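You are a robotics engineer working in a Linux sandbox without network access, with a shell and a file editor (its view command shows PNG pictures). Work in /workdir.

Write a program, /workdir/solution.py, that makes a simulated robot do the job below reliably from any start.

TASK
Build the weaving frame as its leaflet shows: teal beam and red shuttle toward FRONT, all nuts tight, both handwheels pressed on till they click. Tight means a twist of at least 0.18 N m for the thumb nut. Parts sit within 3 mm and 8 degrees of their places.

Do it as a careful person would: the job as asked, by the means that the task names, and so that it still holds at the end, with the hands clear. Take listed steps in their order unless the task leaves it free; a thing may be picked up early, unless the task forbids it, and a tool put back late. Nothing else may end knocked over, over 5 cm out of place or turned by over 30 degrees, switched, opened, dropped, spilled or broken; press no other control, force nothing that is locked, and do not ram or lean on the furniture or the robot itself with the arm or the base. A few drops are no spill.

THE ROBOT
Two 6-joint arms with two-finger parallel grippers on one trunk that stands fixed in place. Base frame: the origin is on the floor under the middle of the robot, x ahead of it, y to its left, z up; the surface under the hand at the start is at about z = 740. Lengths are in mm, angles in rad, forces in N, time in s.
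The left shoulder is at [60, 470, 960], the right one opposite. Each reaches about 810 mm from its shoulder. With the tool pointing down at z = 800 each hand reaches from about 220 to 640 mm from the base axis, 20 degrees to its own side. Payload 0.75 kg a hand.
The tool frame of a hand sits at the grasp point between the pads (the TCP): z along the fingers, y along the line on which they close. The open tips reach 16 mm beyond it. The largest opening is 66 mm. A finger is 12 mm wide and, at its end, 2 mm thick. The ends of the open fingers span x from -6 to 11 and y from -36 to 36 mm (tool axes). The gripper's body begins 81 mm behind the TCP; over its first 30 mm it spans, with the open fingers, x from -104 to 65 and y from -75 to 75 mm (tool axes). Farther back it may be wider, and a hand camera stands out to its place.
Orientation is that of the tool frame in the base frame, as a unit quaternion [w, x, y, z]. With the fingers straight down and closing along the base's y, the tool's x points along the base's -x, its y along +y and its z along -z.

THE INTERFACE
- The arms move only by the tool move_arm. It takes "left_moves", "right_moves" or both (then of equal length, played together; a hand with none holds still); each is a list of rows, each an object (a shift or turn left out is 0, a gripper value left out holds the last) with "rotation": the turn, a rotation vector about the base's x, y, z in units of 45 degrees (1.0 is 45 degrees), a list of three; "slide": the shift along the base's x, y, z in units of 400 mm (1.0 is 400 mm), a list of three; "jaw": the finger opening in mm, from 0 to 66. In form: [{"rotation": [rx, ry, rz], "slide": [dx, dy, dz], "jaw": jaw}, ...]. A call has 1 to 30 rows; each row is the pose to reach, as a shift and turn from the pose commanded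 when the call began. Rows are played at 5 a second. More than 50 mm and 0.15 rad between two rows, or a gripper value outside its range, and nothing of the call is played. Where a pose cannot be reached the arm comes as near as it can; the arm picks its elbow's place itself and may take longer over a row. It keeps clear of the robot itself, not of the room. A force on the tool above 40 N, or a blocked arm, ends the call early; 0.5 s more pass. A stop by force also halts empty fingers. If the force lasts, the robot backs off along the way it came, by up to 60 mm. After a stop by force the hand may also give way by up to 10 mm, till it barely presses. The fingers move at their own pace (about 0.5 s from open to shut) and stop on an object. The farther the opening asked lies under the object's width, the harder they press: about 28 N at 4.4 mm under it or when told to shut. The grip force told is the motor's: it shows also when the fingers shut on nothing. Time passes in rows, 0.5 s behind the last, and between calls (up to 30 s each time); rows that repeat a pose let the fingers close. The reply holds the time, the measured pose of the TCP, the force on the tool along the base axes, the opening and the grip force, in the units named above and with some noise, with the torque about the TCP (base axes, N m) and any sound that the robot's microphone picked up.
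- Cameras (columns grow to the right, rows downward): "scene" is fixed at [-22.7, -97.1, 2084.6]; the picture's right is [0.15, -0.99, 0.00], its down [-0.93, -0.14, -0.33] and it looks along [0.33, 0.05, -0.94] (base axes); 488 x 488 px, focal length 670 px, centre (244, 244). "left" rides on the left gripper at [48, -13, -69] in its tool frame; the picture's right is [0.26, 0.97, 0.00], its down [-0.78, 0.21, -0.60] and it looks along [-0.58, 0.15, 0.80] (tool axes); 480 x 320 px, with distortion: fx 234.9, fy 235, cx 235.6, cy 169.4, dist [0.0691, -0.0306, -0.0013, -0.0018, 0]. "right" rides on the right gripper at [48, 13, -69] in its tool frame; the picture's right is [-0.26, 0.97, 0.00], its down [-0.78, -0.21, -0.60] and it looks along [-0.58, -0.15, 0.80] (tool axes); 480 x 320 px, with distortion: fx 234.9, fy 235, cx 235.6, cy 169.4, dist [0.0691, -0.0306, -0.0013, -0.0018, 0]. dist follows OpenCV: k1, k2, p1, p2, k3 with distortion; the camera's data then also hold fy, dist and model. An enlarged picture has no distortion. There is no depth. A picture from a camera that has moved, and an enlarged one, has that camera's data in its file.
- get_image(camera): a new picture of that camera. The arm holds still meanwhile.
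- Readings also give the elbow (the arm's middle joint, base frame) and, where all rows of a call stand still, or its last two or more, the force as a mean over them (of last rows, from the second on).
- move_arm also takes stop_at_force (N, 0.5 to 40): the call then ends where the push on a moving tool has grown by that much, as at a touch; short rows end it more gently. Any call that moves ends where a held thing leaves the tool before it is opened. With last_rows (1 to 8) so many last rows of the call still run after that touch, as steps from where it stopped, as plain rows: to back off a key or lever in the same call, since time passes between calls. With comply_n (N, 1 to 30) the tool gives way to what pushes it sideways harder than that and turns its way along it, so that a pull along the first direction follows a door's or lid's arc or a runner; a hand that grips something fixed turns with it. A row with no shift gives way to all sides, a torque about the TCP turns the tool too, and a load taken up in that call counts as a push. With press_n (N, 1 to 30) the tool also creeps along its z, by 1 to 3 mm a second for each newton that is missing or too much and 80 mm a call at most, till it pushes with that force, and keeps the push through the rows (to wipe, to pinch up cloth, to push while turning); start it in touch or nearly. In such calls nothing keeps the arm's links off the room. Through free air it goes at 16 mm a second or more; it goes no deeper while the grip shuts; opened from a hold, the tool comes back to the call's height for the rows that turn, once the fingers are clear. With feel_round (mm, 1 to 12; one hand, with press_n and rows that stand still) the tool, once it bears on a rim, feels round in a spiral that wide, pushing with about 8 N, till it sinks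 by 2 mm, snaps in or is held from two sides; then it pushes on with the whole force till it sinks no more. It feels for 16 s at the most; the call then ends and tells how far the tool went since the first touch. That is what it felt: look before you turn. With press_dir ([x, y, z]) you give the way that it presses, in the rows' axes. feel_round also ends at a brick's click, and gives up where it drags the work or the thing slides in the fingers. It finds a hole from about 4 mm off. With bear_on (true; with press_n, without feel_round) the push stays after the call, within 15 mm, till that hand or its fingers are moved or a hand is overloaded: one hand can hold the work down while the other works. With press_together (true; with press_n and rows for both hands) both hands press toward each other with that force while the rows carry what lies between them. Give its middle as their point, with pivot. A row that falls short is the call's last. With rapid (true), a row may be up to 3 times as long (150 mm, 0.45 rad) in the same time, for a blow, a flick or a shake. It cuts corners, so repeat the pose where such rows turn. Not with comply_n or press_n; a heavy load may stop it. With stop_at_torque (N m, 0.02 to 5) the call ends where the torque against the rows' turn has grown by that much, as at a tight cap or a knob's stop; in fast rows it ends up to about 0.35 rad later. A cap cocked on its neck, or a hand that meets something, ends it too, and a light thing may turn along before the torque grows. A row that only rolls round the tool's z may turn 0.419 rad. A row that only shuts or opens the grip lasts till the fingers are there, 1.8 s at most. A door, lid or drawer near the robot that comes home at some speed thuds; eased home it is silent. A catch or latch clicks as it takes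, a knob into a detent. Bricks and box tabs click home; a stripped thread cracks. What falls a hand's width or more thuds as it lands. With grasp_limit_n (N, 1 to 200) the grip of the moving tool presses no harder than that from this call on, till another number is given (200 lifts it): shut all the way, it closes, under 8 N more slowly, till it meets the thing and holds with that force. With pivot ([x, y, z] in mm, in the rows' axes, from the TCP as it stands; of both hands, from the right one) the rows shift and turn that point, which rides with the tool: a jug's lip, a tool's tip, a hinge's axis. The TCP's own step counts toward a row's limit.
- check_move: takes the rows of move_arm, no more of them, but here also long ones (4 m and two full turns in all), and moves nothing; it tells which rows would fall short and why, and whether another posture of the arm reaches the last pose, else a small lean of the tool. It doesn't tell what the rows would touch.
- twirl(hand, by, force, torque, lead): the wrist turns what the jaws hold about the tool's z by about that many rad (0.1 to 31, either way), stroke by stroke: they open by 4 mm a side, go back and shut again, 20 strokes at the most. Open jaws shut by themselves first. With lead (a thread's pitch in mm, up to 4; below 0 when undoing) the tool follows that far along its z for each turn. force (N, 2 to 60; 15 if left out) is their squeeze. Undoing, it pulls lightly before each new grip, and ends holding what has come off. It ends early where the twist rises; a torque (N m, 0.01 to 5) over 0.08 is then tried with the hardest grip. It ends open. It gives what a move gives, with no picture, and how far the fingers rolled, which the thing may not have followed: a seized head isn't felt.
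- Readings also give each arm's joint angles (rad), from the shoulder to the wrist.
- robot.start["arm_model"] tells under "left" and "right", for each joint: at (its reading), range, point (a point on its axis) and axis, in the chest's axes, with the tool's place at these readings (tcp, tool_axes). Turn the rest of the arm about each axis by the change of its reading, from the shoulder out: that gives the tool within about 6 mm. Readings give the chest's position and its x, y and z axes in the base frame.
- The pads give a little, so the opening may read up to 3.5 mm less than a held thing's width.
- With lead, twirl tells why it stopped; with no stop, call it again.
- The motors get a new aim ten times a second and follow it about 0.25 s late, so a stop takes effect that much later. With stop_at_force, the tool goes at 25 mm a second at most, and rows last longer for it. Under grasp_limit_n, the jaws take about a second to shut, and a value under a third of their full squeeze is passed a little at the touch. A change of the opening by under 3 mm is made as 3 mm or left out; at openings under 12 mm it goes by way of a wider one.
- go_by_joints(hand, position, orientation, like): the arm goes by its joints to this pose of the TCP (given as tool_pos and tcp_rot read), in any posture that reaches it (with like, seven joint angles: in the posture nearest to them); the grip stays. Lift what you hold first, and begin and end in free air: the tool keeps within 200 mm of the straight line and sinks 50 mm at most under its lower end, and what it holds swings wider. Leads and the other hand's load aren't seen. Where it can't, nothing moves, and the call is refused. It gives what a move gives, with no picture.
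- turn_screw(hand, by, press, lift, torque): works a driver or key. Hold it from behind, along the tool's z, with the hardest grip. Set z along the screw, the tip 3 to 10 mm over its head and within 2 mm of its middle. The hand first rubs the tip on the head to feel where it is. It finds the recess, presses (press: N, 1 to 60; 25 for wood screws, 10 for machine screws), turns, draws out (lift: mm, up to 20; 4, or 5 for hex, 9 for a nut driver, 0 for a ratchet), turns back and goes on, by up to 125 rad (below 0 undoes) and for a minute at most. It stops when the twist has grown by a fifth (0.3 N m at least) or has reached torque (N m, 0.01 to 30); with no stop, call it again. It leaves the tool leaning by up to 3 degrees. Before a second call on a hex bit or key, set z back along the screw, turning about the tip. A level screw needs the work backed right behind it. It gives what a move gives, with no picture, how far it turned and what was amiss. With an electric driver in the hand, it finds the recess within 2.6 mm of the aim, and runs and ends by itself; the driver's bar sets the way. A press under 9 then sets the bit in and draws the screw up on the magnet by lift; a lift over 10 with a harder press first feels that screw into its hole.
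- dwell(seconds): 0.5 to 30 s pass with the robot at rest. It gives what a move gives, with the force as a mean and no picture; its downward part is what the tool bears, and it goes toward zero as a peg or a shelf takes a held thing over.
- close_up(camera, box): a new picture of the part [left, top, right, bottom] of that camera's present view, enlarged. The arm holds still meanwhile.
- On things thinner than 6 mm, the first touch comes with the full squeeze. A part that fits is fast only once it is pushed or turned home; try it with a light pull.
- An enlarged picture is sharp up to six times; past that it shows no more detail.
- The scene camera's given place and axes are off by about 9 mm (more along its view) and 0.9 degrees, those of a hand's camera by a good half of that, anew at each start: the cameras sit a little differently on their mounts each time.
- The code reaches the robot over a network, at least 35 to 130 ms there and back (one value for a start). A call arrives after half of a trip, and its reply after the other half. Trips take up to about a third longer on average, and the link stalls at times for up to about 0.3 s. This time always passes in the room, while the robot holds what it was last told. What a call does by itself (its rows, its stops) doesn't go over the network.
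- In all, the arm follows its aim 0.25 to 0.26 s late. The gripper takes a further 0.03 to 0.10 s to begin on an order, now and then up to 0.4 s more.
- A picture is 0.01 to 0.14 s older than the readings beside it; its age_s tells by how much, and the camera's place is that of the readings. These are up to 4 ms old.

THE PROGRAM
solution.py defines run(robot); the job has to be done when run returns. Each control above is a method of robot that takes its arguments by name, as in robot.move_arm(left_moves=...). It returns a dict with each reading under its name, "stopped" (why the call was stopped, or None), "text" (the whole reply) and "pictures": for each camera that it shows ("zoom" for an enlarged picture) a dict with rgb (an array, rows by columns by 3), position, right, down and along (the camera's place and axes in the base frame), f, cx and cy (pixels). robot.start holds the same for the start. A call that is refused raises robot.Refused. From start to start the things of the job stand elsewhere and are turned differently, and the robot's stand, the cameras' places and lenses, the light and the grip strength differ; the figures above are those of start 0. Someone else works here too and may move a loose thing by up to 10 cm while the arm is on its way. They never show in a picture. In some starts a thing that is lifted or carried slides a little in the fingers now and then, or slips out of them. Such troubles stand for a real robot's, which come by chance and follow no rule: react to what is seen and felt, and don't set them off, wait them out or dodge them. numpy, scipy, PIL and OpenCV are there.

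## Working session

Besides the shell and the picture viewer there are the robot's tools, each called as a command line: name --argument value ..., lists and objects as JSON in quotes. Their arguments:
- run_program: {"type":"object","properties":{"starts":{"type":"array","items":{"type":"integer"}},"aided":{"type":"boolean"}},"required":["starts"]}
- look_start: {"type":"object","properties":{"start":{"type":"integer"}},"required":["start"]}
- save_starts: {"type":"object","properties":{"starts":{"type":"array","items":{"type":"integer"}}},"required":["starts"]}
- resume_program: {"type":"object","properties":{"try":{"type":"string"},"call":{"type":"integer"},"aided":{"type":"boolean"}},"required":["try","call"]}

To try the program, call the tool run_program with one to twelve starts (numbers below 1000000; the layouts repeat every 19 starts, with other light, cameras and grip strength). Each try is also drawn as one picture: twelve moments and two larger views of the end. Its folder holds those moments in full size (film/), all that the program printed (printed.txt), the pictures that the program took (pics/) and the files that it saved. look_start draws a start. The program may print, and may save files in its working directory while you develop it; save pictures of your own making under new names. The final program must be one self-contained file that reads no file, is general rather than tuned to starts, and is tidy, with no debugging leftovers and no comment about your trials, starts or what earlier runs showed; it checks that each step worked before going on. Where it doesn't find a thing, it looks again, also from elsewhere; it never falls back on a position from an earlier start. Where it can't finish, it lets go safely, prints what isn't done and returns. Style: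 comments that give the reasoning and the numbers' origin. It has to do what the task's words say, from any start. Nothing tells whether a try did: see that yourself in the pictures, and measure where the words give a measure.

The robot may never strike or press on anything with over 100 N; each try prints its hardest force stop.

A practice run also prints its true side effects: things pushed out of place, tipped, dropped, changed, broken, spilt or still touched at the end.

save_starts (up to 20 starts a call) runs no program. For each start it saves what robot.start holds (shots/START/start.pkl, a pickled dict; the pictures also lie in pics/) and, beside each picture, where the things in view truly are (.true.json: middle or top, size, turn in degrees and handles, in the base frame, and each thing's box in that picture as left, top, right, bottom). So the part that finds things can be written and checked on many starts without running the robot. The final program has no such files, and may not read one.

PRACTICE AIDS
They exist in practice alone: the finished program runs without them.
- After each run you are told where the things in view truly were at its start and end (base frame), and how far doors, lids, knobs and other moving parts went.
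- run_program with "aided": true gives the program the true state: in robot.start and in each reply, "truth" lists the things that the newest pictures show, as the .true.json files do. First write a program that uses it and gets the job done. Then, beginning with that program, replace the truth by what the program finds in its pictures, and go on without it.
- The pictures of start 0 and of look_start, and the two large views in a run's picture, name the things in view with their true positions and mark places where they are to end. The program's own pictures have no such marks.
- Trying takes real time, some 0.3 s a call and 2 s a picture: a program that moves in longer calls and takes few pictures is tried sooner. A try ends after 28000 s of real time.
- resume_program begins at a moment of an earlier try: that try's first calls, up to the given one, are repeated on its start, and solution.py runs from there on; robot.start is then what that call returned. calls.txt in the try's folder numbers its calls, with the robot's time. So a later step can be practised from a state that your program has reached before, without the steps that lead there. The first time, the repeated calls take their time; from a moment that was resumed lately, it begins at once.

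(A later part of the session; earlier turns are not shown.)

```bash
cd /workdir; cat src/k_handling.py
```

```text
# ======================================================================================
# Taking parts, setting them down and putting them in.
# ======================================================================================

FRAME_SEEN = 0.6  # from afar; a frame that is off along its long edges reaches 0.5
BEARING = 7.0  # N upward; in free air the reading stays within 4 N
# The heights over its seat at which a part can catch on the frame: on the studs' tips, on
# the sides' tops with its shoulders, and on the rims of its slots.
CATCHES = {"side": (66,), "teal beam": (27, 20), "cream beam": (27, 20), "cap": (21, 6),
           "nut": (9,), "heddle": (34, 27), "shuttle": (20, 12), "shed stick": (20, 12)}
# A part that stays lower than this, even when rubbed about, is past its catches: it binds, or a
# finger bears on something. Let go, it drops. Lifted, a side would take the frame up with it.
DROPS = {"side": 54, "teal beam": 8, "cream beam": 8}
# A slat's middle hangs so far below its ends, and has 1 mm of play between the sides. If it is
# off by more, a shoulder goes down the slot and stays on its floor.
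SLATS, BEAMS = {"heddle": 6, "shuttle": 8, "shed stick": 8}, ("teal beam", "cream beam")
LONG = (*SLATS, *BEAMS)


def perches(name, place):
    """Its seat, and the poses at which a long part stays if it does not get there: on top of both
    sides, which stand 140 mm apart, or with one end on a side, with one shoulder in a slot, or
    slid so far that one end is down on the board."""
    rim = CATCHES[name][-1]
    rests = [(0, rim / 2, rim / 140)]  # shift along it, rise, tilt
    if name in SLATS:
        slope = (SIDE_HEIGHT - rim) / 100
        rests += [(2.5, SLATS[name] / 2, SLATS[name] / 140), (21, SLATS[name] - 39 * slope, slope)]
    return place @ np.array([pose(), shift(z=rim)] + [shift(y=tip * off, z=rise) @ spin(EX, tip * tilt)
                                                      for off, rise, tilt in rests for tip in (1, -1)])


def doubt_at_rest(part, mm=2.0):
    """The longer a lying part is, the less it can be tilted from how it was last seen."""
    half, axes = (part.shape.high - part.shape.low) / 2, part.T[:3, :3]
    tilts = mm * np.minimum(1.5 * DEG, 0.6 / np.hypot(np.roll(half, 1), np.roll(half, 2)))
    spread = doubt_of(mm, mm / 2, 0, mm)
    spread[3:, 3:] += axes * tilts ** 2 @ axes.T
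    return spread


def twin_like(name, T, like):
    """Of the poses that are the same as T for that part, the one nearest to another."""
    twins = GRASPS[name].twins if name in GRASPS else [pose()]
    if len(twins) > 2:  # round
        axis = unit(turn_of(twins[1]))
        return T @ spin(axis, turn_of(inverse(T) @ like) @ axis)
    return min(T @ twins, key=lambda twin: size_of(gap(twin, like))[1])


class Handling(Bench):
    def __init__(self, robot):
        super().__init__(robot)
        self.seats = [Seat(step, *seat) for step, seats in enumerate(STEPS) for seat in seats]
        self.rng = np.random.default_rng(0)
        self.grudges = collections.Counter()  # added costs of the grasps that have failed
        self.suspicions = collections.Counter()  # how often each part has been in doubt
        self.looked_into = []  # places on the mat that have seemed odd
        self.balks = []  # the arm, the seat and the frame's pose wherever a part did not go in
        self.bad_handles = []  # places on the frame where it could not be taken

    @property
    def frame(self):
        return [self.base] + [seat.part for seat in self.seats if seat.part is not None]

    @property
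    def loose(self):
        return [part for part in self.parts[1:] if part.seat is None]

    @property
    def aboard(self):
        """The loose parts that lie on the base, and go where it goes."""
        return [part for part in self.loose if part.holder is None and part.T is not None
                and (np.abs(carry(inverse(self.base.T), part.middle)[:2]) < (115, 86)).all()]

    def put_frame(self, T):
        motion = T @ inverse(self.base.T)
        for part in self.frame + self.aboard:
            part.T = motion @ part.T

    def haunts(self, name):
        """A part that is lost may have stayed at a seat to which it was brought."""
        places = [self.base.T @ shift(y=-6 * (name == "wheel")) @ seat.last_held
                  for seat in self.seats if seat.name == name and seat.tried and seat.part is None]
        return super().haunts(name) + (list(perches(name, places[0])) if places and name in LONG else places)

    def at_seat(self, part, seat):
        """Whether a part sits in a seat; a nut may be anywhere on its stud, a wheel on its stub."""
        off = (inverse(self.base.T @ seat.T) @ part.world)[:3, 3]
        play = {"nut": EZ * np.clip(off[2], 0, 9), "wheel": EY * np.clip(off[1], -13, 0)}
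        place = self.base.T @ pose(play.get(part.name, 0 * EZ)) @ seat.T
        return apart(part.shape, part.world, twin_like(part.name, place, part.world)) < 4

    def put_in(self, part, seat):
        part.seat, seat.part, seat.done = seat, part, part.name != "nut"
        if seat.done:
            part.T = twin_like(part.name, self.base.T @ seat.T, part.T)

    def unseat(self, part):
        if part.seat is not None:
            part.seat.part, part.seat.done, part.seat = None, False, None

    def measure(self, group, views, spread, tries=12, enough=ENOUGH):
        """Fits a group of things in the views; if they show poorly, then also from poses
        round about. Returns whether they showed."""
        start = [thing.world for thing in group]
        best = (-np.inf, 0, start)
        for k in range(tries + 1):
            wide = spread * (4 if k else 1)
            off = self.rng.multivariate_normal(np.zeros(6), wide) * min(k, 0.5 + k / 8)
            motion = nudge(start[0], off) @ inverse(start[0])
            poses, _, merit = fit(group, views, self.things, wide, (6.0, 3.0, 1.5),
                                  [motion @ T for T in start], start=start[0])
            if len(group) == 1:
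                poses[0] = twin_like(group[0].name, poses[0], start[0])
            # An unlikely pose has to agree with the pictures clearly better than a likely one.
            off = gap(start[0], poses[0])
            score = merit - 0.04 * (k > 0) - min(0.008 * off @ np.linalg.solve(spread, off), 0.12)
            best = max(best, (score, merit, poses), key=lambda entry: entry[0])
            if best[1] > SURE - 0.02 * k:
                break
        log('  measure', group[0].name, len(group), 'tries', k, best[1], gap(start[0], best[2][0]) * [1, 1, 1, 1e3, 1e3, 1e3])  #DEV
        if best[1] > enough:
            for thing, T in zip(group, best[2]):
                thing.T = T if thing.holder is None else inverse(thing.holder.tool) @ T
        return best[1] > enough

    def measure_load(self, arm, views, doubt=1.0, enough=ENOUGH):
        """A held part may slide between the fingers and swing about their closing line; else
        they keep it in their middle and square to their faces. Returns whether it showed."""
        part, before, axes = arm.load, arm.load.T, arm.tool[:3, :3]
        grasp = GRASPS[part.name].poses[part.grasp] @ pose(PINCH)
        part.T = nudge(pose(PINCH), gap(pose(PINCH), part.T @ grasp) * (1, 0, 1, 0, 1, 0)) @ inverse(grasp)
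        lever = part.world[:3, 3] - carry(arm.tool, PINCH)
        slopes = np.block([[axes, np.cross(axes.T, lever).T], [np.zeros((3, 3)), axes]])
        # A nut's tilt hardly shows, and its weight has no lever to swing it. A slat lies flat
        # between the pads.
        swings = [0.5, 0.7, 1.0] if part.name == "nut" else [0.02, 3.0, 0.6] if part.name in SLATS else [1.5, 3.0, 1.0]
        spread = slopes @ np.diag(np.r_[1.5, 0.5, 1.5, np.array(swings) * DEG] ** 2) @ slopes.T
        if not self.measure([part], views, spread * doubt ** 2, int(12 * doubt ** 2), enough):
            part.T = before
            return False
        part.grasp, twin = GRASPS[part.name].nearest(inverse(part.T), part.grasp)
        part.T = part.T @ twin
        return True

    def check_load(self, arm, views, enough=ENOUGH):
        if not self.measure_load(arm, views, enough=enough):
            raise Trouble(f"the {arm.load.name} does not show in the hand", arm.load)

    def measure_frame(self, view):
        """From close by, many of the frame's edges are wood on wood and do not show."""
        return self.measure(self.frame, [view], doubt_of(0.7, 0.15, 0.04, 0.3), 0, enough=0.4)

    def find_frame(self, *arms):
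        """Steps back for a view of the whole frame, and searches for it if it has moved."""
        last, views = self.base.T, []
        riders = [(part, inverse(last) @ part.T) for part in self.frame[1:]]
        rest = [thing for thing in self.things if thing not in self.frame + self.aboard]
        for distance, heading in ((240, None), (300, 45), (300, -45), (380, 0)):
            for arm in arms or self.nearest_arms(self.base.middle):
                view = self.view_of(arm, self.base.middle, distance, heading)
                if view is not None:
                    views.append(view)
                    break
            else:
                continue
            best = try_at(self.base, last, views, rest, 1, riders)
            if best[0] < FRAME_SEEN:
                places = [shift(x, y) @ last for x, y in itertools.product((-26, 0, 26), repeat=2)]
                places += [T for T in likely_places("base", views, rest, self.heights(self.parts), 2)
                           if T[:3, 0] @ last[:3, 0] > 0]
                for rough in (1.8, 1):
                    tries = sorted((try_at(self.base, T, views, rest, rough, riders) for T in places),
                                   key=lambda pair: -pair[0])
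                    best, places = tries[0], [T for _, T in tries[:3]]
            log('  frame', best[0], gap(last, best[1]) * [1, 1, 1, 1e3, 1e3, 1e3])  #DEV
            if best[0] > (FRAME_SEEN if len(views) < 3 else ENOUGH):
                self.put_frame(flat(*best[1][:2, 3], 0, yaw_of(best[1])))
                self.measure_frame(view)
                return
        raise Trouble("the frame is not to be found", self.base)

    def check_mat(self, view):
        """Someone else may have put a part where the mat is taken to be bare."""
        taken = cv2.dilate(np.uint8(covered(view, view.stage(self.things))), np.ones((15, 15))) > 0
        red, _, blue = cv2.split(cv2.GaussianBlur(view.rgb, (0, 0), 1.2))
        # In deep shade the mat is no longer blue, but it does not turn warm.
        odd = covered(view, [(Thing("mat's top", MAT_TOP), pose())]) & ~taken & (red > 1.05 * blue + 8)
        spots = on_level(view, np.argwhere(cv2.erode(np.uint8(odd), np.ones((7, 7))))[:, ::-1], 0.0)
        for place in self.looked_into:
            spots = spots[np.linalg.norm(spots - place, axis=1) > 30]
        area = (view.depth(spots) ** 2).sum() / view.f ** 2
        log('  odd', area)  #DEV
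        if area > 200:  # mm², two fifths of a nut
            self.looked_into.append(spots[np.linalg.norm(spots - np.median(spots, 0), axis=1).argmin()])
            raise Trouble("something unknown lies on the mat", place=self.looked_into[-1])

    def reach_for(self, arm, thing, grasp):
        """Brings the open fingers down round a thing that was just measured. The shoulder
        sticks and then slips, now and then too far; then the hand comes in anew."""
        goal = thing.T @ grasp
        for within in (2.5, 3.0, 4.0):
            arm.line(backed_off(goal, 25), backed_off(goal, 9), pace=14)
            for off in (5, 1.3, 0.3, 0.3):
                if off > 1 or size_of(gap(arm.tool @ pose(PINCH), goal @ pose(PINCH)))[0] > 1.3:
                    arm.steer(backed_off(goal, off), PINCH)
            miss = carry(inverse(goal) @ arm.tool, PINCH) - PINCH
            log('  reached', miss)  #DEV
            if np.linalg.norm(miss) < within:
                return
        raise Trouble(f"the fingers did not get round the {thing.name}", thing)

    def take(self, move):
        arm, part = move.arm, move.part
        part.T = planned = part.T @ move.twin
        opening = squeeze((part.T @ move.grasp)[None], move.width, self.heights([part]))[1][0]
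        self.travel(arm, arm.model.joints(backed_off(part.T @ move.grasp, HOVER)), opening)
        view = arm.look()
        if not self.measure([part], [view], doubt_at_rest(part)):
            raise Trouble(f"the {part.name} is not where it was", part)
        self.check_mat(view)
        if apart(part.shape, planned, part.T) > 6:
            raise Trouble(f"the {part.name} lies otherwise than planned for")
        self.reach_for(arm, part, move.grasp)
        lying = inverse(arm.tool) @ part.T
        arm.grip(0)
        log('  gripped', arm.opening, move.width)  #DEV
        # The tips may come down on the shuttle's yarn, which is 4.5 mm thicker than its wood.
        if not -4.5 < arm.opening - move.width < 3 + 3 * (part.name == "shuttle"):
            raise Trouble(f"the fingers shut to {arm.opening} mm on the {part.name}", part)
        part.T, part.grasp, part.holder, arm.load = lying, move.number, arm, part
        if not (part.name == "wheel" and move.seat is not None and self.at_seat(part, move.seat)):
            arm.line(shift(z=35) @ arm.tool, pace=12)
            self.check_load(arm, [arm.look()])

    def release(self, arm, opening):
        part = arm.load
        if part is not None:
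            part.T, part.holder, arm.load = part.world, None, None
        arm.grip(max(opening, arm.opening + 4.5))

    def let_go(self, arm, opening):
        self.release(arm, opening)
        arm.line(backed_off(arm.tool, 12), backed_off(arm.tool, HOVER), pace=12)

    def best_twin(self, arm, goal, back=np.zeros(3)):
        """The twin of a goal that suits the load as it lies in the hand, and the opening with
        which to let go there. The load comes from so far back."""
        part, grasps = arm.load, GRASPS[arm.load.name]
        goals, heights = goal @ grasps.twins, self.heights()
        tools = goals @ inverse(part.T)
        for judged in (tools, goals @ grasps.poses[part.grasp]):
            cost, openings = squeeze(judged, grasps.widths[part.grasp], heights)
            cost += np.maximum(strain(arm, judged), strain(arm, pose(back) @ judged))
            cost += 0.1 * np.abs(arm.model.joints(tools) - arm.q).max(1)
            cost[~(bearable(arm, tools, heights) & bearable(arm, pose(back) @ tools, heights))] = np.inf
            if part.name == "nut":  # the first stroke has to be long enough to start the thread
                cost -= 0.3 * arm.side * arm.model.joints(tools)[:, 5]
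            if np.isfinite(cost.min()):
                return goals[cost.argmin()], openings[cost.argmin()]
        raise Trouble(f"as it lies in the hand, the {part.name} cannot be set down as planned")

    def lower(self, arm, goal, point, end, stride=2.5):
        """Steers the load down till a point of it is at that height over its goal, or till it
        bears on something. Returns the height at which it stays."""
        at, target = carry(arm.load.T, point), carry(goal, point)
        off = carry(arm.tool, at) - target
        owed = 0.0  # how far the arm has fallen behind; friction alone accounts for up to 8 mm
        for _ in range(60):
            if off[2] < end + 0.5 or arm.force[2] > BEARING or owed > (11 if arm.force[2] > 3 else 20):
                break
            step = min(stride / max(np.linalg.norm(off[:2]), 1), off[2] - end + 0.7)
            arm.steer(shift(z=off[2] - step) @ goal @ inverse(arm.load.T), at)
            before, off = off, carry(arm.tool, at) - target
            owed = max(owed + 0.8 * step - (before - off)[2], 0)
        log('  lowered', off[2], 'of', end, 'owed', owed, gap(arm.load.world, goal) * [1, 1, 1, 1e3, 1e3, 1e3], arm.force)  #DEV
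        return off[2]

    def park(self, move):
        arm, part = move.arm, move.part
        goal, opening = self.best_twin(arm, move.goal)
        self.travel(arm, arm.model.joints(shift(z=30) @ goal @ inverse(part.T)))
        view = arm.look()
        self.measure_load(arm, [view])
        self.check_mat(view)
        goal = twin_like(part.name, goal, part.world)
        arm.line(shift(z=4) @ goal @ inverse(part.T), pace=12)
        self.lower(arm, goal, part.shape.middle, 0.5)
        self.let_go(arm, opening)
        part.T = goal if part.name in LONG else lay(part.name, part.T, self.heights([part]))
        if not self.measure([part], [arm.look()], doubt_at_rest(part, 2.5)):
            raise Trouble(f"the {part.name} is not where it was set down", part)

    def watch(self, arm, goal):
        """A hand's camera sees a slat that it holds only edge-on, so the other one comes to
        look at it from the side, where nothing hides its goal. Returns whether it could."""
        other, tool = arm.other, goal @ inverse(arm.load.T)
        q, poses, cost = self.side_views(other, arm.load, shift(z=12) @ goal,
                                         [(Thing("body", BODY), tool), arm.riders(tool)[0]])
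        free = (other.off_other_arm(q) > 130) & (other.off_other(poses, other.outline()) > 60)
        log('  watch', free.sum(), cost[free][:1])  #DEV
        if free.any():
            self.travel(other, q[free][0], WIDEST, alone=False)
        return free.any()

    def measure_both(self, arm, watched):
        """Measures the frame and the load over it. Returns whether the frame showed."""
        views = [arm.other.look()] if watched else []
        views.append(arm.look())
        shows = [self.measure_frame(view) for view in views]
        if watched and all(shows):
            # The cameras differ by half a millimetre; the frame brings them to agree.
            seen = fit(self.frame, views[:1], self.things, doubt_of(0.7, 0.3, 0.04, 0.3), (3.0, 1.5))
            views[0].T = self.base.T @ inverse(seen[0][0]) @ views[0].T
        # Against the frame, wood shows poorly, and the fit of a slat strays to other long edges;
        # so it has to be clearly better than no change.
        still = fit([arm.load], views, self.things, doubt_of(0.2, 0.2, 0.05, 0.1), (2.5, 1.5))[2]
        if arm.load.name in SLATS and still > 0.25:
            self.measure_load(arm, views, enough=max(still + 0.04, 0.42))
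        else:
            self.check_load(arm, views, 0.38)
        return any(shows)

    def hover(self, arm, goal, height):
        """Takes the load straight up to a height over its goal, and only then squares it."""
        part = arm.load
        tool = shift(z=height) @ goal @ inverse(part.T)
        low = carry(part.world, part.shape.corners)[:, 2].min() - carry(goal, part.shape.corners)[:, 2].min()
        if low < height:
            arm.line(shift(z=height + 5 - low) @ arm.tool, pace=10)
        arm.line(shift(z=5) @ tool, tool, pace=12)
        if size_of(gap(arm.tool, tool))[0] > 8 and arm.home_in(shift(z=3) @ tool, 4) > 8:
            raise Trouble(f"the {arm.name} arm does not get the {part.name} over its place")

    def guided(self, part, goal):
        """Past a catch the frame itself guides a part, and knows better than the cameras. The
        goal, moved to where the part is in the ways that are settled."""
        off, axes = gap(goal, part.world), self.base.T[:3, :3]
        passed = [catch > off[2] + 2.5 for catch in CATCHES[part.name]]
        settled = (passed[-1] or passed[0] and part.name == "cap", passed[0] and part.name not in SLATS, 0)
        aside = axes @ (np.clip(off[:3] @ axes, -4, 4) * settled)
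        return nudge(goal, np.r_[aside, 0, 0, np.clip(off[5], -0.05, 0.05) * passed[-1]])

    def slide_in(self, arm, goal):
        """Slides a slat that stands on a shoulder to and fro, farther each time, till it drops.
        Returns its height. With one end down, the hand may be as little as 2 mm too high.
        A stroke ends up to 4 mm off its mark, and at 20 mm an end would leave its slot."""
        part, along = arm.load, self.base.T[:3, 1]
        start, height = part.world[:3, 3], part.world[2, 3] - goal[2, 3]
        for mark, low_enough in ((5, 1.3), (-5, 1.3), (9, 2.5), (-9, 2.5)):
            if height > low_enough:
                arm.slide(part.T[:3, 3], (mark - (part.world[:3, 3] - start) @ along) * along)
                here = shift(z=goal[2, 3] - part.world[2, 3]) @ part.world
                height = self.lower(arm, here, np.zeros(3), 0, 2.0)
        return height

    def sink(self, arm, goal, depth):
        """Lowers the load to a height over its goal, feeling for the way where it catches.
        Returns whether it got there. The hand's height tells, however the load has swung."""
        part = arm.load
        for _ in range(4):
            height = self.lower(arm, self.guided(part, goal), np.zeros(3), depth, 2.0)
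            if part.name in SLATS and depth == 0 and height < SLATS[part.name] + 2:
                height = self.slide_in(arm, goal)
            if height < max(depth + 1.5, 2.5):
                return True
            # A nut sinks too little to be felt, and what is jammed only needs a small shake.
            if part.name == "nut" or not arm.feel_in(part.T[:3, 3], -EZ, 1 / max(part.shape.radius, 45),
                                                     1 if height < DROPS.get(part.name, 0) - 2 else 3):
                break
        return False

    def insert(self, move):
        """Lowers the load into its seat, with a look after each place where it can catch.
        Returns the opening with which to let go, and the arm that has the better view."""
        arm, part, seat = move.arm, move.part, move.seat
        catches, floor = CATCHES[part.name], LET_GO["nut"] * (part.name == "nut")
        goal, opening = self.best_twin(arm, self.base.T @ seat.last_held)
        place = shift(z=-LET_GO.get(part.name, 0)) @ inverse(self.base.T) @ goal
        over = shift(z=catches[0] + 20) @ place @ inverse(part.T)
        self.travel(arm, arm.model.joints(self.base.T @ over))
        watched, stalled, failures = False, False, 0
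        for peck in range(24):
            if not watched and (failures == 3 or peck == 0 and part.name in SLATS):
                watched = self.watch(arm, self.base.T @ place)
            # The hand and its load may hide nearly all of the frame.
            shows = self.measure_both(arm, watched)
            if not shows and peck == 0:
                self.find_frame(arm)
                self.travel(arm, arm.model.joints(self.base.T @ over))
                watched = watched and self.watch(arm, self.base.T @ place)
                shows = self.measure_both(arm, watched)
            if not shows and watched:
                raise Trouble("the frame is not where it was", self.base)
            goal = twin_like(part.name, self.base.T @ place, part.world)
            goal = nudge(goal, _LOG.get('inject', np.zeros(6)))  #DEV
            height = part.world[2, 3] - goal[2, 3]
            tilted = apart(part.shape, part.world, shift(z=height) @ self.guided(part, goal)) > 3
            if part.name in LONG:  # with both ends in their slots, it cannot go astray
                tilted &= height + STUD_Y * abs(part.world[2, 1]) > catches[-1] - 2
            log('  peck', peck, 'height', height, tilted, gap(part.world, goal) * [1, 1, 1, 1e3, 1e3, 1e3])  #DEV
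            if part.name == "nut" and height < floor + 1.5 and not tilted:
                return opening, arm
            if peck == 0 or tilted or stalled:
                failures += peck > 0
                if failures > 8:
                    break
                # What the cameras cannot tell is found by trying to the side, spread evenly.
                aside = 0.6 * np.sqrt(failures) * np.exp(2.4j * failures)
                goal = shift(aside.real, aside.imag) @ goal
                if not bearable(arm, np.array([shift(z=floor) @ goal @ inverse(part.T)]), self.heights())[0]:
                    raise Trouble(f"the {part.name} has turned too far in the fingers")
                height = catches[0] + 7
                self.hover(arm, goal, height)
            depth = max([catch - 4.5 for catch in catches if catch < height + 2.5], default=0)
            free = 4 + SLATS.get(part.name, 0)  # down to here, nothing is in its way
            if depth == 0 and height > free + 6:
                arm.line(shift(z=free) @ self.guided(part, goal) @ inverse(part.T), pace=8)
            # A long part that keeps catching with one end is put in by feel alone.
            if depth < floor + 3 or failures > 1 and part.name in LONG:
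                depth = floor
            stalled = not self.sink(arm, goal, depth)
            # A cap that stays 6 mm high is taken to stand on its tongue, the first three times.
            drops = part.world[2, 3] - goal[2, 3] < DROPS.get(part.name, 8 * (failures > 2))
            if depth == 0 and not stalled or stalled and drops and part.name != "nut":
                return opening, arm.other if watched else arm
        raise Trouble(f"the {part.name} does not go in", part)

    def sits(self, part, seat, views):
        """Whether these views show a part in a seat."""
        part.T = goal = twin_like(part.name, self.base.T @ seat.T, part.T)
        if part.name in LONG:
            # Its long edges agree in part even when it is perched; so those poses compete.
            poses = perches(part.name, goal)
            merits = np.array([[fit([part], [view], self.things, doubt_of(1.2, 0.8, 0.3, 0.8), (3.0, 1.5), [T])[2]
                                for T in poses] for view in views])
            seated, *others = merits.sum(0)
            part.T = poses[merits.sum(0).argmax()]
            log('  SEATED?', part.name, merits.round(2).tolist())  #DEV
            return merits[:, 0].max() > 0.42 and seated > max(others) + 0.16 - 0.04 * len(views)
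        shows = self.measure([part], views, doubt_at_rest(part, 1.2) + doubt_of(0, 1.3, 0, 0))
        log('  SEATED?', part.name, shows, apart(part.shape, part.T, goal), gap(goal, part.T) * [1, 1, 1, 1e3, 1e3, 1e3])  #DEV
        if not (shows and apart(part.shape, part.T, goal) < 4):
            return False
        part.T = goal
        return True

    def confirm(self, arm, part, seat):
        """Looks whether a part that was let go sits in its seat: from where an arm is, if one
        is given, and from elsewhere if need be."""
        long, views = part.name in LONG, []
        for k, heading in enumerate((None,) * (arm is not None) + (60, -60, 0)):
            if k == 1 + long:  # the frame itself may have been moved
                self.find_frame()
            if heading is None:
                view = arm.look()
            else:
                view = self.look_across(part, views) if long else self.look_at(part.middle, 150, heading)
            if view is not None:
                self.measure_frame(view)
                views = views * long + [view]
                if self.sits(part, seat, views):
                    return None if part.seat else self.put_in(part, seat)
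        self.unseat(part)
        raise Trouble(f"the {part.name} does not sit in its place", part)
```

```bash
cd /workdir; cat src/i_bench.py src/n_job.py
```

```text
# ======================================================================================
# The bench: what is known of the room, getting about in it, and looking at things.
# ======================================================================================

DOWN = spin(EY, np.pi)  # the tool pointing down, its camera on the robot's side
REST = np.array([0.7, -0.62, 2.2, 0.0, 1.56, 0.7])  # folded beside the mat, hand high
MAT_OVER_FLOOR = 749.0  # the table's 740 and the mat's 9; the calibration refines it


class Bench:
    def __init__(self, robot):
        self.robot = robot
        self.arms = [Arm(robot, name) for name in ("left", "right")]
        self.arms[0].other, self.arms[1].other = self.arms[::-1]
        self.fixtures = [Thing(name, SHAPES[name], pose()) for name in ("mat", "table")]
        self.parts = [Thing(name, SHAPES[name]) for name, kind in KINDS.items()
                      for _ in range(kind[0])]
        self.base, self.surveyed = self.parts[0], False
        self.failures = 0  # each one changes what is tried next

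    @property
    def things(self):
        return self.fixtures + [part for part in self.parts if part.T is not None]

    def heights(self, without=(), more=()):
        placed = [(t.shape, t.T) for t in self.things
                  if t.holder is None and t not in without and t.name != "table"]
        if any(part.T is None for part in self.parts):  # then keep over the tallest of them
            placed.append((Shape([box(both(260), both(430), (0, 95), "wood")]), pose()))
        return Heights(self.arms[0].model.stand(), placed + list(more))

    def route(self, arm, goal):
        """Joint knots to the goal that keep clear, by way of raised poses if need be."""
        points, heights = arm.outline(), self.heights()

        def raised(q, lift):
            T = arm.model.tool(q)
            inward = unit((arm.model.stand() @ links(arm.side, q)[0] - T)[:3, 3] * (1, 1, 0))
            poses = np.array([pose(EZ * lift + inward * pull) @ T for pull in (0, 20, 50, 90)])
            able = np.flatnonzero(arm.reaches(poses) > 0)
            return [arm.model.joints(poses[able[0]])] if lift and len(able) else []

        lifts = sorted(itertools.product((0, 25, 50, 90, 140), repeat=2), key=sum)
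        for margin, (first, last) in itertools.product((12.0, 6.0), lifts):
            knots = [arm.q] + raised(arm.q, first) + raised(goal, last) + [goal]
            path = np.concatenate([np.linspace(a, b, 2 + int(np.abs(b - a).max() / 0.015))
                                   for a, b in zip(knots, knots[1:])])
            poses, spare = arm.model.tool(path), arm.spare(path)
            # The ends may be tighter than the way between them, and straight up is always out.
            gone, left = gap(poses[0], poses), gap(poses, poses[-1])
            starting, ending = (np.linalg.norm(way[:, :3], axis=1) < 2 * margin for way in (gone, left))
            starting |= ((np.linalg.norm(gone[:, :2], axis=1) < margin) & (gone[:, 2] > 0)
                         & (np.linalg.norm(gone[:, 3:], axis=1) < 3 * DEG))
            if (spare.min() >= min(spare[0] - 0.01, max(spare[-1], -0.04) - 0.01, 0)
                    and heights.clear(poses[~starting & ~ending], points, margin).all()
                    and heights.clear(poses[ending | starting & (first == 0)], points, 0.8).all()):
                hands, arms = arm.off_other(poses, points), arm.off_other_arm(path) - 80
                if all(room.min() >= min(room[0] - 3, 2 * margin) for room in (hands, arms)):
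                    return knots[1:]
        raise Trouble(f"no free way for the {arm.name} arm")

    def travel(self, arm, goal, jaw=None, alone=True):
        """Takes an arm to these joint readings through free air. Unless both are to work
        together, the other one first goes to its rest."""
        if alone:
            try:
                self.rest(arm.other)
            except Trouble:  # this one may be in its way
                self.rest(arm)
                self.rest(arm.other)
        knots = self.route(arm, goal)
        arm.bias = pose()
        reply = arm.follow(arm.paced(knots, 36 if arm.load is None else 26), jaw)
        far, turned = size_of(gap(arm.tool, arm.model.tool(goal)))
        if reply["stopped"] or far > 20 or turned > 6:
            log('travel', arm.q - goal)  #DEV
            raise Trouble(f"the {arm.name} arm was held up on its way")

    def rest(self, arm):
        if np.abs(arm.q - REST).max() > 0.1:
            self.travel(arm, REST, alone=False)

    def outlooks(self, arm, target, distance):
        """The joint readings and tool poses that show a point ahead of the fingers, with the
        heading and the two leans of each, and how steeply it looks down."""
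        mount = arm.model.mount()
        spot = carry(mount, unit(np.array([0, -0.36, 1])) * distance)  # clear of the fingers
        out = unit((target - arm.shoulder) * (1, 1, 0))
        choices = np.array(list(itertools.product(
            range(-180, 180, 15), range(-30, 61, 10), range(-30, 31, 15)))) * DEG
        tilts = Rotation.from_rotvec(choices[:, 1:2] * np.cross(out, EZ) + choices[:, 2:] * out)
        poses = hinge(2, choices[:, 0]) @ DOWN
        poses[:, :3, :3] = tilts.as_matrix() @ poses[:, :3, :3]
        poses[:, :3, 3] = target - poses[:, :3, :3] @ spot
        steepness = -unit(target - (poses @ mount)[:, :3, 3])[:, 2]
        good = (arm.reaches(poses) > 0.02) & (steepness > 0.45)
        return arm.model.joints(poses)[good], poses[good], choices[good], steepness[good]

    def viewpoints(self, arm, target, distance, heading=None, lean=(0, 0)):
        """Joint readings that show a point, best first."""
        q, poses, choices, steepness = self.outlooks(arm, target, distance)
        cost = np.linalg.norm(choices[:, 1:] - np.array(lean) * DEG, axis=1) + 3 * (1 - steepness)
        cost += (0.15 * np.abs(q - arm.q).max(1) if heading is None
                 else 0.7 * np.abs(wrap(choices[:, 0] - heading * DEG)))
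        good = np.argsort(cost)[:120]
        return q[good[self.heights().clear(poses[good], arm.outline(), 12.0)]]

    def view_of(self, arm, target, distance, heading=None, lean=(0, 0)):
        """Goes and looks at a point. Returns None if this arm cannot get it in view."""
        for farther in (1.0, 1.25, 1.6):
            goals = self.viewpoints(arm, np.array(target, float), distance * farther, heading, lean)
            if len(goals):
                self.travel(arm, goals[0], WIDEST if arm.load is None else None)
                return arm.look()
        return None

    def calibrate(self, arm):
        """Finds the camera's seat and the arm's errors. Returns views of its half of the mat."""
        side = arm.side
        # The first view takes in a corner of the mat, which tells the bold squares apart.
        corner, distance = np.array([-120, side * 290.0, 0]), 290 - 25 * (self.failures % 4)
        self.travel(arm, self.viewpoints(arm, corner, distance, (0, 25, -25)[self.failures % 3])[0])
        shots = []
        for opening in (22.0, 42.0, WIDEST):
            arm.grip(opening)
            shots.append((arm.shoot(), arm.opening))
        arm.model.first_mount, agrees = find_mount(side, shots)
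        log('mount', arm.name, gap(nominal_mount(side), arm.model.first_mount) * [1, 1, 1, 1e3, 1e3, 1e3], agrees)  #DEV
        if not arm.look(shots[-1][0]).placed:
            for distance, heading in ((220, 0), (200, 30), (240, -30), (170, 0)):
                view = self.view_of(arm, (-125, side * 305, 0), distance, side * heading)
                if view is not None and view.placed:
                    break
            else:
                raise Trouble(f"the {arm.name} hand's camera does not make out the mat's grid")
        # Headings and leans differ, so that each joint's error shows.
        views = [self.view_of(arm, (x, side * y, 0), 250, side * heading, (ahead, side * aside))
                 for x, y, heading, ahead, aside in (
                     (-110, 200, 0, 0, 0), (-70, 320, 60, -10, 15), (70, 320, 15, 0, -15),
                     (90, 200, -30, 10, 0), (0, 200, -75, 20, 15), (-120, 50, -30, 10, -15),
                     (60, 30, 0, 20, 0))]
        views = [view for view in views if view is not None]
        if sum(view.placed for view in views) < 4:
            raise Trouble(f"the {arm.name} hand's views of the mat do not agree")
        return views

    def unfold(self):
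        """From wherever they start, both arms go outward, level or rising, to their rests."""
        paths = [arm.paced(arm.straight(arm.model.tool(REST)), 36) for arm in self.arms]
        count = max(len(path) for path in paths)
        rows = {arm.name + "_moves": arm.rows(arm.aims(np.r_[path, [REST] * count][:count])[0], WIDEST)
                for arm, path in zip(self.arms, paths)}
        self.arms[0].note(self.robot.move_arm(**rows))

    def nearest_arms(self, point):
        """The arms, the nearer one first; but one with a load comes last."""
        return sorted(self.arms, key=lambda arm: (arm.load is not None, np.linalg.norm(arm.shoulder - point)))

    def look_at(self, point, distance, heading=None):
        for arm in self.nearest_arms(point):
            view = self.view_of(arm, point, distance, heading)
            if view is not None:
                return view
        return None

    def side_views(self, arm, part, T, more=(), shunned=()):
        """The joint readings and tool poses from which an arm's camera sees the face of a long
        part at pose T, best first, and their costs. more: what else may hide it."""
        half = (part.shape.high - part.shape.low) / 2
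        along = np.eye(3)[half.argmax()]
        target, points = carry(T, part.shape.middle), carry(T, SKINS[part.name][::5])
        q, poses = (np.concatenate(v) for v in zip(*[self.outlooks(arm, target, far)[:2]
                                                     for far in (190, 230, 280)]))
        mount = arm.model.mount()
        cameras = (poses @ mount)[:, :3, 3]
        sight = unit(target - cameras)
        cost = (np.linalg.norm(target - cameras, axis=1) / 150 + 0.15 * np.abs(q - arm.q).max(1)
                + 4 * np.linalg.norm(np.abs(sight @ T[:3, :3]) - np.where(along, 0.3, 0.67), axis=1))
        for view in shunned:
            cost += 1.5 * (sight @ unit(target - view.T[:3, 3]) > np.cos(25 * DEG))
        # Both ends should be in the picture, and clear of the fingers.
        ends = carry(T, part.shape.middle + np.outer(both(0.95), half * along))
        ends = inverse(poses @ mount) @ np.r_[ends.T, [[1, 1]]]
        ends = (ends[:, :3] / ends[:, 2:3]).swapaxes(1, 2).reshape(-1, 3)
        lost = cast([(Thing("fingers", fingers_shape(WIDEST)), inverse(mount))], np.zeros(3), ends)[1] != UNKNOWN
        cost += (lost | (np.abs(ends[:, :2]) > (0.95, 0.66)).any(1)).reshape(-1, 2).sum(1)
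        stage = [(t, t.T) for t in self.things if t in self.parts and t is not part and t.holder is None]
        cells = np.rint(6 * sight) @ (400, 20, 1)
        for cell in np.unique(cells):
            camera = cameras[cells == cell].mean(0)
            met = cast(stage + list(more), camera, unit(points - camera))[0]
            cost[cells == cell] += 6 * np.mean(met < np.linalg.norm(points - camera, axis=1) - 4)
        best = np.argsort(cost)[:900]
        best = best[self.heights().clear(poses[best], arm.outline(), 12.0)]
        return q[best], poses[best], cost[best]

    def look_across(self, part, shunned):
        """A view of a long part from the side, by a free hand, and from elsewhere than before."""
        offers = [(cost[0], arm, q[0]) for arm in self.arms if arm.load is None
                  for q, _, cost in [self.side_views(arm, part, part.T, (), shunned)] if len(q)]
        if not offers:
            return None
        _, arm, q = min(offers, key=lambda offer: offer[0])
        self.travel(arm, q, WIDEST)
        return arm.look()

    def haunts(self, name):
        """The poses at which a part is looked for first."""
        return [pose(place) for place in HOLDERS.get(name, ())]

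    def find_all(self, parts, views, near=None):
        """Finds the parts whose places are unknown. While some stay missing, it goes and
        looks at doubtful matches and where the views show least, first round the place where
        they last were. With more views, it is content with weaker matches."""
        spots = np.array(list(itertools.product(range(-180, 181, 30), range(-360, 421, 30), [0.0])))
        wanted = np.ones(len(spots))
        if near is not None:
            wanted += 8 * (np.linalg.norm((spots - near)[:, :2], axis=1) < 130)
        close = np.linalg.norm(spots[:, None] - spots, axis=2) < 75
        views, counted, studied = list(views), 0, []
        caps = [part for part in parts if part.name == "cap" and part.T is None]
        for round_ in range(18):
            hints = []
            for name in KINDS:
                missing = [part for part in parts if part.name == name and part.T is None]
                if missing and views:
                    hints += search(missing, self.haunts(name), views, self.things, self.arms[0].model.stand(),
                                    max(0.7 - 0.05 * round_, ENOUGH))
            if all(part.T is not None for part in parts):
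                # Seen from above only, a cap's height and which way up it lies are in doubt.
                fresh = [cap for cap in caps if all(np.linalg.norm(cap.middle - place) > 25 for place in studied)]
                if not fresh:
                    return
                for cap in fresh:
                    studied.append(cap.middle)
                    first = [view for view in [self.look_across(cap, ())] if view]
                    views += first + [view for view in [self.look_across(cap, first)] if view]
                for cap in fresh:
                    cap.T = None
                continue
            for view in views[counted:]:
                depth, pixels = view.depth(spots), view.project(spots)
                met = cast(view.stage(self.things), view.T[:3, 3], view.rays(pixels))[0]
                wanted[view.holds(pixels, 15) & (met > depth - 25) & (depth < 380)] *= 0.3
            counted = len(views)
            spot = np.argmax(close @ wanted)
            target = hints[0] if hints and round_ % 2 == 0 else spots[spot]
            wanted[np.linalg.norm(spots - target, axis=1) < 75] *= 0.5
            view = self.look_at(target, 230, (0, 50, -50)[round_ % 3])
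            views += [view] * (view is not None)
        raise Trouble("not to be found: " + ", ".join(part.name for part in parts if part.T is None))

    def survey(self):
        """Finds the mat, calibrates both arms and finds all parts, each time from the start."""
        for arm in self.arms:
            self.rest(arm)
        pictures = [reply["pictures"]["scene"] for reply in (self.robot.start, self.robot.get_image(camera="scene"))]
        mat = find_mat(pictures, MAT_OVER_FLOOR)
        log('mat', mat[:3, 3], yaw_of(mat) / DEG)  #DEV
        if mat is None:
            raise Trouble("the mat is not to be found")
        for arm in self.arms:
            arm.model, arm.bias = Calibration(arm.side, inverse(mat)), pose()
        for part in self.parts:
            part.T = None
        self.find_all(self.parts, [view for arm in self.arms for view in self.calibrate(arm)])
        self.surveyed = True

# ======================================================================================
# The job: the leaflet's steps in their order, and carrying on when one goes wrong.
# ======================================================================================

PATIENCE = 12  # so many steps may fail with no further part getting done


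class Job(Dragging):
    def __init__(self, robot):
        super().__init__(robot)
        self.settled = False  # whether the frame stands where it is to stand for the next part

    def places_for(self, part, heights, count):
        """Parking places. They stay the same from plan to plan, so that a relay keeps to its way."""
        return parking_places(part.name, heights, self.base.T, np.random.default_rng(self.failures), count)

    @property
    def due(self):
        """The seats of the present step that are not done."""
        waiting = [seat for seat in self.seats if not seat.done]
        return [seat for seat in waiting if seat.step == waiting[0].step]

    def best_move(self, relays):
        """The cheapest move toward a due seat, or None. A part in the hand comes first, and
        parts near the frame are used up early, since they hem it in."""
        held = [part for part in self.loose if part.holder is not None]
        moves, places = [], {}
        for part in held or self.loose:
            seats = [seat for seat in self.due if seat.name == part.name and seat.part is None]
            seats = [seat for seat in seats if self.at_seat(part, seat)] or seats
            if not seats:
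                continue
            if relays and part.name not in places:
                places[part.name] = self.places_for(part, self.heights(), 50)
            move = plan_move(self, part, seats, *places.get(part.name, ()))
            moves += [move] * bool(np.isfinite(move.cost))
        return min(moves, default=None, key=lambda move: move.cost + np.linalg.norm(
            move.part.middle - self.base.middle) / 400)

    def clearing_move(self, part, tracks=()):
        """The cheapest move that parks a part away from the frame's tracks, or None."""
        swept = [(self.base.shape, T) for track in tracks for T in track]
        places, prices = self.places_for(part, self.heights([part], swept), 60)
        if not places:
            return None
        prices += [max(280 - abs(T[1, 3]), 0) / 100 for T in places]
        move = plan_move(self, part, [], places, prices)
        return move if np.isfinite(move.cost) else None

    def carry_out(self, move):
        arm, part, seat = move.arm, move.part, move.seat
        log('MOVE', part.name, arm.name, move.cost, 'to', seat.T[:2, 3] if seat else move.goal[:3, 3], 'lean', move.grasp[:3, 2])  #DEV
        self.grudges[part, arm, move.number] += 0.5  # should the move fail, another is tried
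        if part.holder is None:
            self.take(move)
        if seat is None:
            self.park(move)
        else:
            seat.tried = True
            self.balks.append((arm, seat, self.base.T))
            self.fit_in(move)
            self.balks.pop()
        self.grudges[part, arm, move.number] -= 0.5

    def fit_in(self, move):
        if move.part.name == "wheel":
            return self.push_on(move)
        opening, witness = self.insert(move)
        if move.part.name == "nut":
            return self.start_nut(move.arm, move.seat)
        self.let_go(move.arm, opening)
        self.confirm(witness, move.part, move.seat)

    def serves_at(self, T, blockers):
        """Whether a due seat can be served with the frame there and those parts out of the way."""
        kept = [part.T for part in self.parts]
        self.put_frame(T)
        for part in blockers:
            part.T = self.spare_pose(part)
        serves = bool(self.best_move(False) or self.best_move(True))
        for part, T in zip(self.parts, kept):
            part.T = T
        return serves

    def spare_pose(self, part):
        """A stand-in for the place where a part will be parked: by the nearer front corner."""
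        return shift(*(np.array([-120, np.copysign(320, part.middle[1])]) - part.middle[:2])) @ part.T

    def make_way(self, stuck=(), thorough=False):
        """No part can go straight to its seat: relays one, clears the way or drags the frame."""
        planner, relay = DragPlanner(self, stuck), self.best_move(True)
        # A drag ends some 4 mm and 2 degrees off its plan.
        errors = [np.zeros(6)] if thorough else [np.r_[4, 0, 0, 0, 0, yaw] for yaw in both(2 * DEG)]
        for stand in planner.stands(90 if thorough else 30):
            blockers = [part for k, part in enumerate(planner.movable) if stand.blockers & 2 << k]
            if not stand.legs:
                if relay is not None:
                    break
                continue
            heights = self.heights(self.frame + self.aboard + blockers)
            grips = [planner.grip_for(leg, heights) for leg in stand.legs]
            if None in grips or not all(self.serves_at(nudge(stand.T, error), blockers) for error in errors):
                continue
            tracks = [planner.track(leg) for leg in stand.legs]
            log('PLAN', [(round(t[-1, 0, 3]), round(t[-1, 1, 3]), round(yaw_of(t[-1]) / DEG)) for t in tracks], [p.name for p in blockers], stand.score)  #DEV
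            if not blockers:
                self.settled = len(tracks) == 1
                return self.drag(*grips[0], tracks[0])
            move = next(filter(None, (self.clearing_move(part, tracks) for part in blockers)), None)
            return self.make_way((*stuck, *blockers), thorough) if move is None else self.carry_out(move)
        if relay is not None:
            self.settled = True
            return self.carry_out(relay)
        if not thorough:
            return self.make_way(stuck, True)
        # A part that seems out of reach may lie otherwise than it is taken to.
        parts = [part for part in self.loose if any(seat.name == part.name for seat in self.due)]
        part = parts[self.failures // 2 % len(parts)]
        raise Trouble(f"no way to bring the {part.name} to its place", part)

    def advance(self):
        for seat in self.due:
            if seat.part is not None:
                return self.tighten(seat)
        move = self.best_move(False) or self.settled and self.best_move(True)
        self.settled = bool(move) and move.seat is None
        return self.carry_out(move) if move else self.make_way()

    def withdraw(self, arm):
        """Frees a hand that is down among the parts, and takes it up. Returns the place
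        where it lost its load, if it did."""
        arm.ease()
        if np.linalg.norm(arm.force) > 8:
            arm.sense()
            arm.ease()
        part, place = arm.load, None
        if part is not None and arm.opening < GRASPS[part.name].widths[part.grasp] - 4.5:
            place = part.middle * (1, 1, 0)
            part.T = part.holder = arm.load = None
        elif part is not None and part.name == "side" and any(
                (np.abs(carry(inverse(self.base.T @ seat.T), part.world[:3, 3])) < (5, 5, 54)).all()
                for seat in self.due):
            self.release(arm, 0)  # deep on its studs, it would take the frame up with it
        for k in range(3):
            if self.heights().clear(arm.tool[None], arm.outline(), 12.0)[0]:
                break
            if arm.load is None and k == 0:
                arm.grip(arm.opening + 8)
            arm.home_in(backed_off(arm.tool, HOVER), 8, 2)
        return place

    def take_stock(self, place, suspect=None):
        """Looks whether the parts round a place are where they were; those that are not, and a
        loose one that keeps giving trouble, count as lost. Returns the view."""
        view = self.look_at(place, 210)
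        for part in self.parts[1:]:
            doubted = part is suspect or part.seat is None and part.T is not None and (
                np.linalg.norm((part.middle - place)[:2]) < 130)
            if not doubted or part.holder is not None or part.T is None:
                continue
            lost = part is suspect and part.seat is None and (part.name == "cap" or self.suspicions[part] > 1)
            if not lost and not (view and self.measure([part], [view], doubt_at_rest(part), 6)):
                close = part.name != "cap" and self.look_at(part.middle, 170, 45)
                lost = not (close and self.measure([part], [close], doubt_of(3, 3, 6, 6), 30))
            if lost:
                self.unseat(part)
                part.T = None
        return view

    def recover(self, trouble):
        """Gets the hands clear and brings what is known of the bench up to date."""
        place, suspect = trouble.place, trouble.suspect
        for arm in sorted(self.arms, key=lambda arm: arm.load is None):
            lost = self.withdraw(arm)
            place = place if lost is None else lost
        self.find_frame()
        if suspect is not None and suspect.T is not None and suspect is not self.base:
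            self.suspicions[suspect] += 1
            if suspect.holder is None:
                place = suspect.middle
            elif not self.find_load(suspect.holder) or self.suspicions[suspect] % 2 == 0:
                self.put_down(suspect.holder)  # a new grasp may do better
        if place is None and self.aboard:  # what lies on the frame is apt to shift
            place = self.aboard[0].middle
        view = None if place is None else self.take_stock(place, suspect)
        self.find_all(self.parts, [view] * (view is not None), place)
        for part in self.frame[1:]:
            if not self.at_seat(part, part.seat):
                self.unseat(part)
        for part, seat in itertools.product(self.loose, self.due):
            # A wheel counts only once it has been heard to click.
            if (part.name == seat.name != "wheel" and part.holder is None and seat.part is None
                    and self.at_seat(part, seat)):
                self.put_in(part, seat)

    def find_load(self, arm):
        """Looks for a part that has swung far in the fingers, against a plain background."""
        self.rest(arm)
        return self.measure_load(arm, [arm.look()], 2.5)

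    def inspect(self):
        """A last look at every part in its seat, from nearer by where it does not show."""
        self.find_frame()
        views = [self.look_at(self.base.middle + EZ * 30, 220, heading) for heading in (-50, 50)]
        views = [view for view in views if view is not None]
        for seat in self.seats:
            if not self.sits(seat.part, seat, views):
                self.confirm(None, seat.part, seat)

    def build(self):
        """Returns whether the frame was finished."""
        trouble, most_done, patience = None, 0, PATIENCE
        for _ in range(200):
            try:
                if not self.surveyed:
                    self.survey()
                elif trouble is not None:
                    self.recover(trouble)
                trouble = None
                checkpoint(self)  #DEV
                if not self.due:
                    self.inspect()
                    return True
                self.advance()
            except (Trouble, ArithmeticError, LookupError, ValueError, self.robot.Refused) as error:
                print(f"Trouble: {error}.")
                log('TROUBLE', str(error), '' if isinstance(error, Trouble) else __import__('traceback').format_exc())  #DEV
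                checkpoint(self)  #DEV
                trouble = error if isinstance(error, Trouble) else Trouble(str(error))
                self.failures += 1
                done = sum(seat.done for seat in self.seats)
                most_done, patience = max(most_done, done), PATIENCE if done > most_done else patience - 1
                if patience == 0:
                    break
        return False

    def stand_down(self):
        """Sets down whatever the hands hold, and takes them away from the work."""
        for arm in sorted(self.arms, key=lambda arm: arm.load is not None):
            for step in (self.withdraw, self.put_down, self.rest):
                try:
                    step(arm)
                except Trouble as error:
                    print(f"Trouble: {error}.")

    def put_down(self, arm):
        if arm.load is not None:
            move = self.clearing_move(arm.load)
            if move is None:
                raise Trouble(f"there is no place to set the {arm.load.name} down")
            self.park(move)


def run(robot):
    job = Job(robot)
    job = Job(_Counted(robot)); _LOG['bench'] = job  #DEV
    job.unfold()
    finished = job.build()
    job.stand_down()
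    undone = [seat.name for seat in job.seats if not seat.done]
    log('END', finished, undone)  #DEV
    print("The weaving frame is built." if finished else f"Not done: {', '.join(undone) or 'the last check'}.")
```

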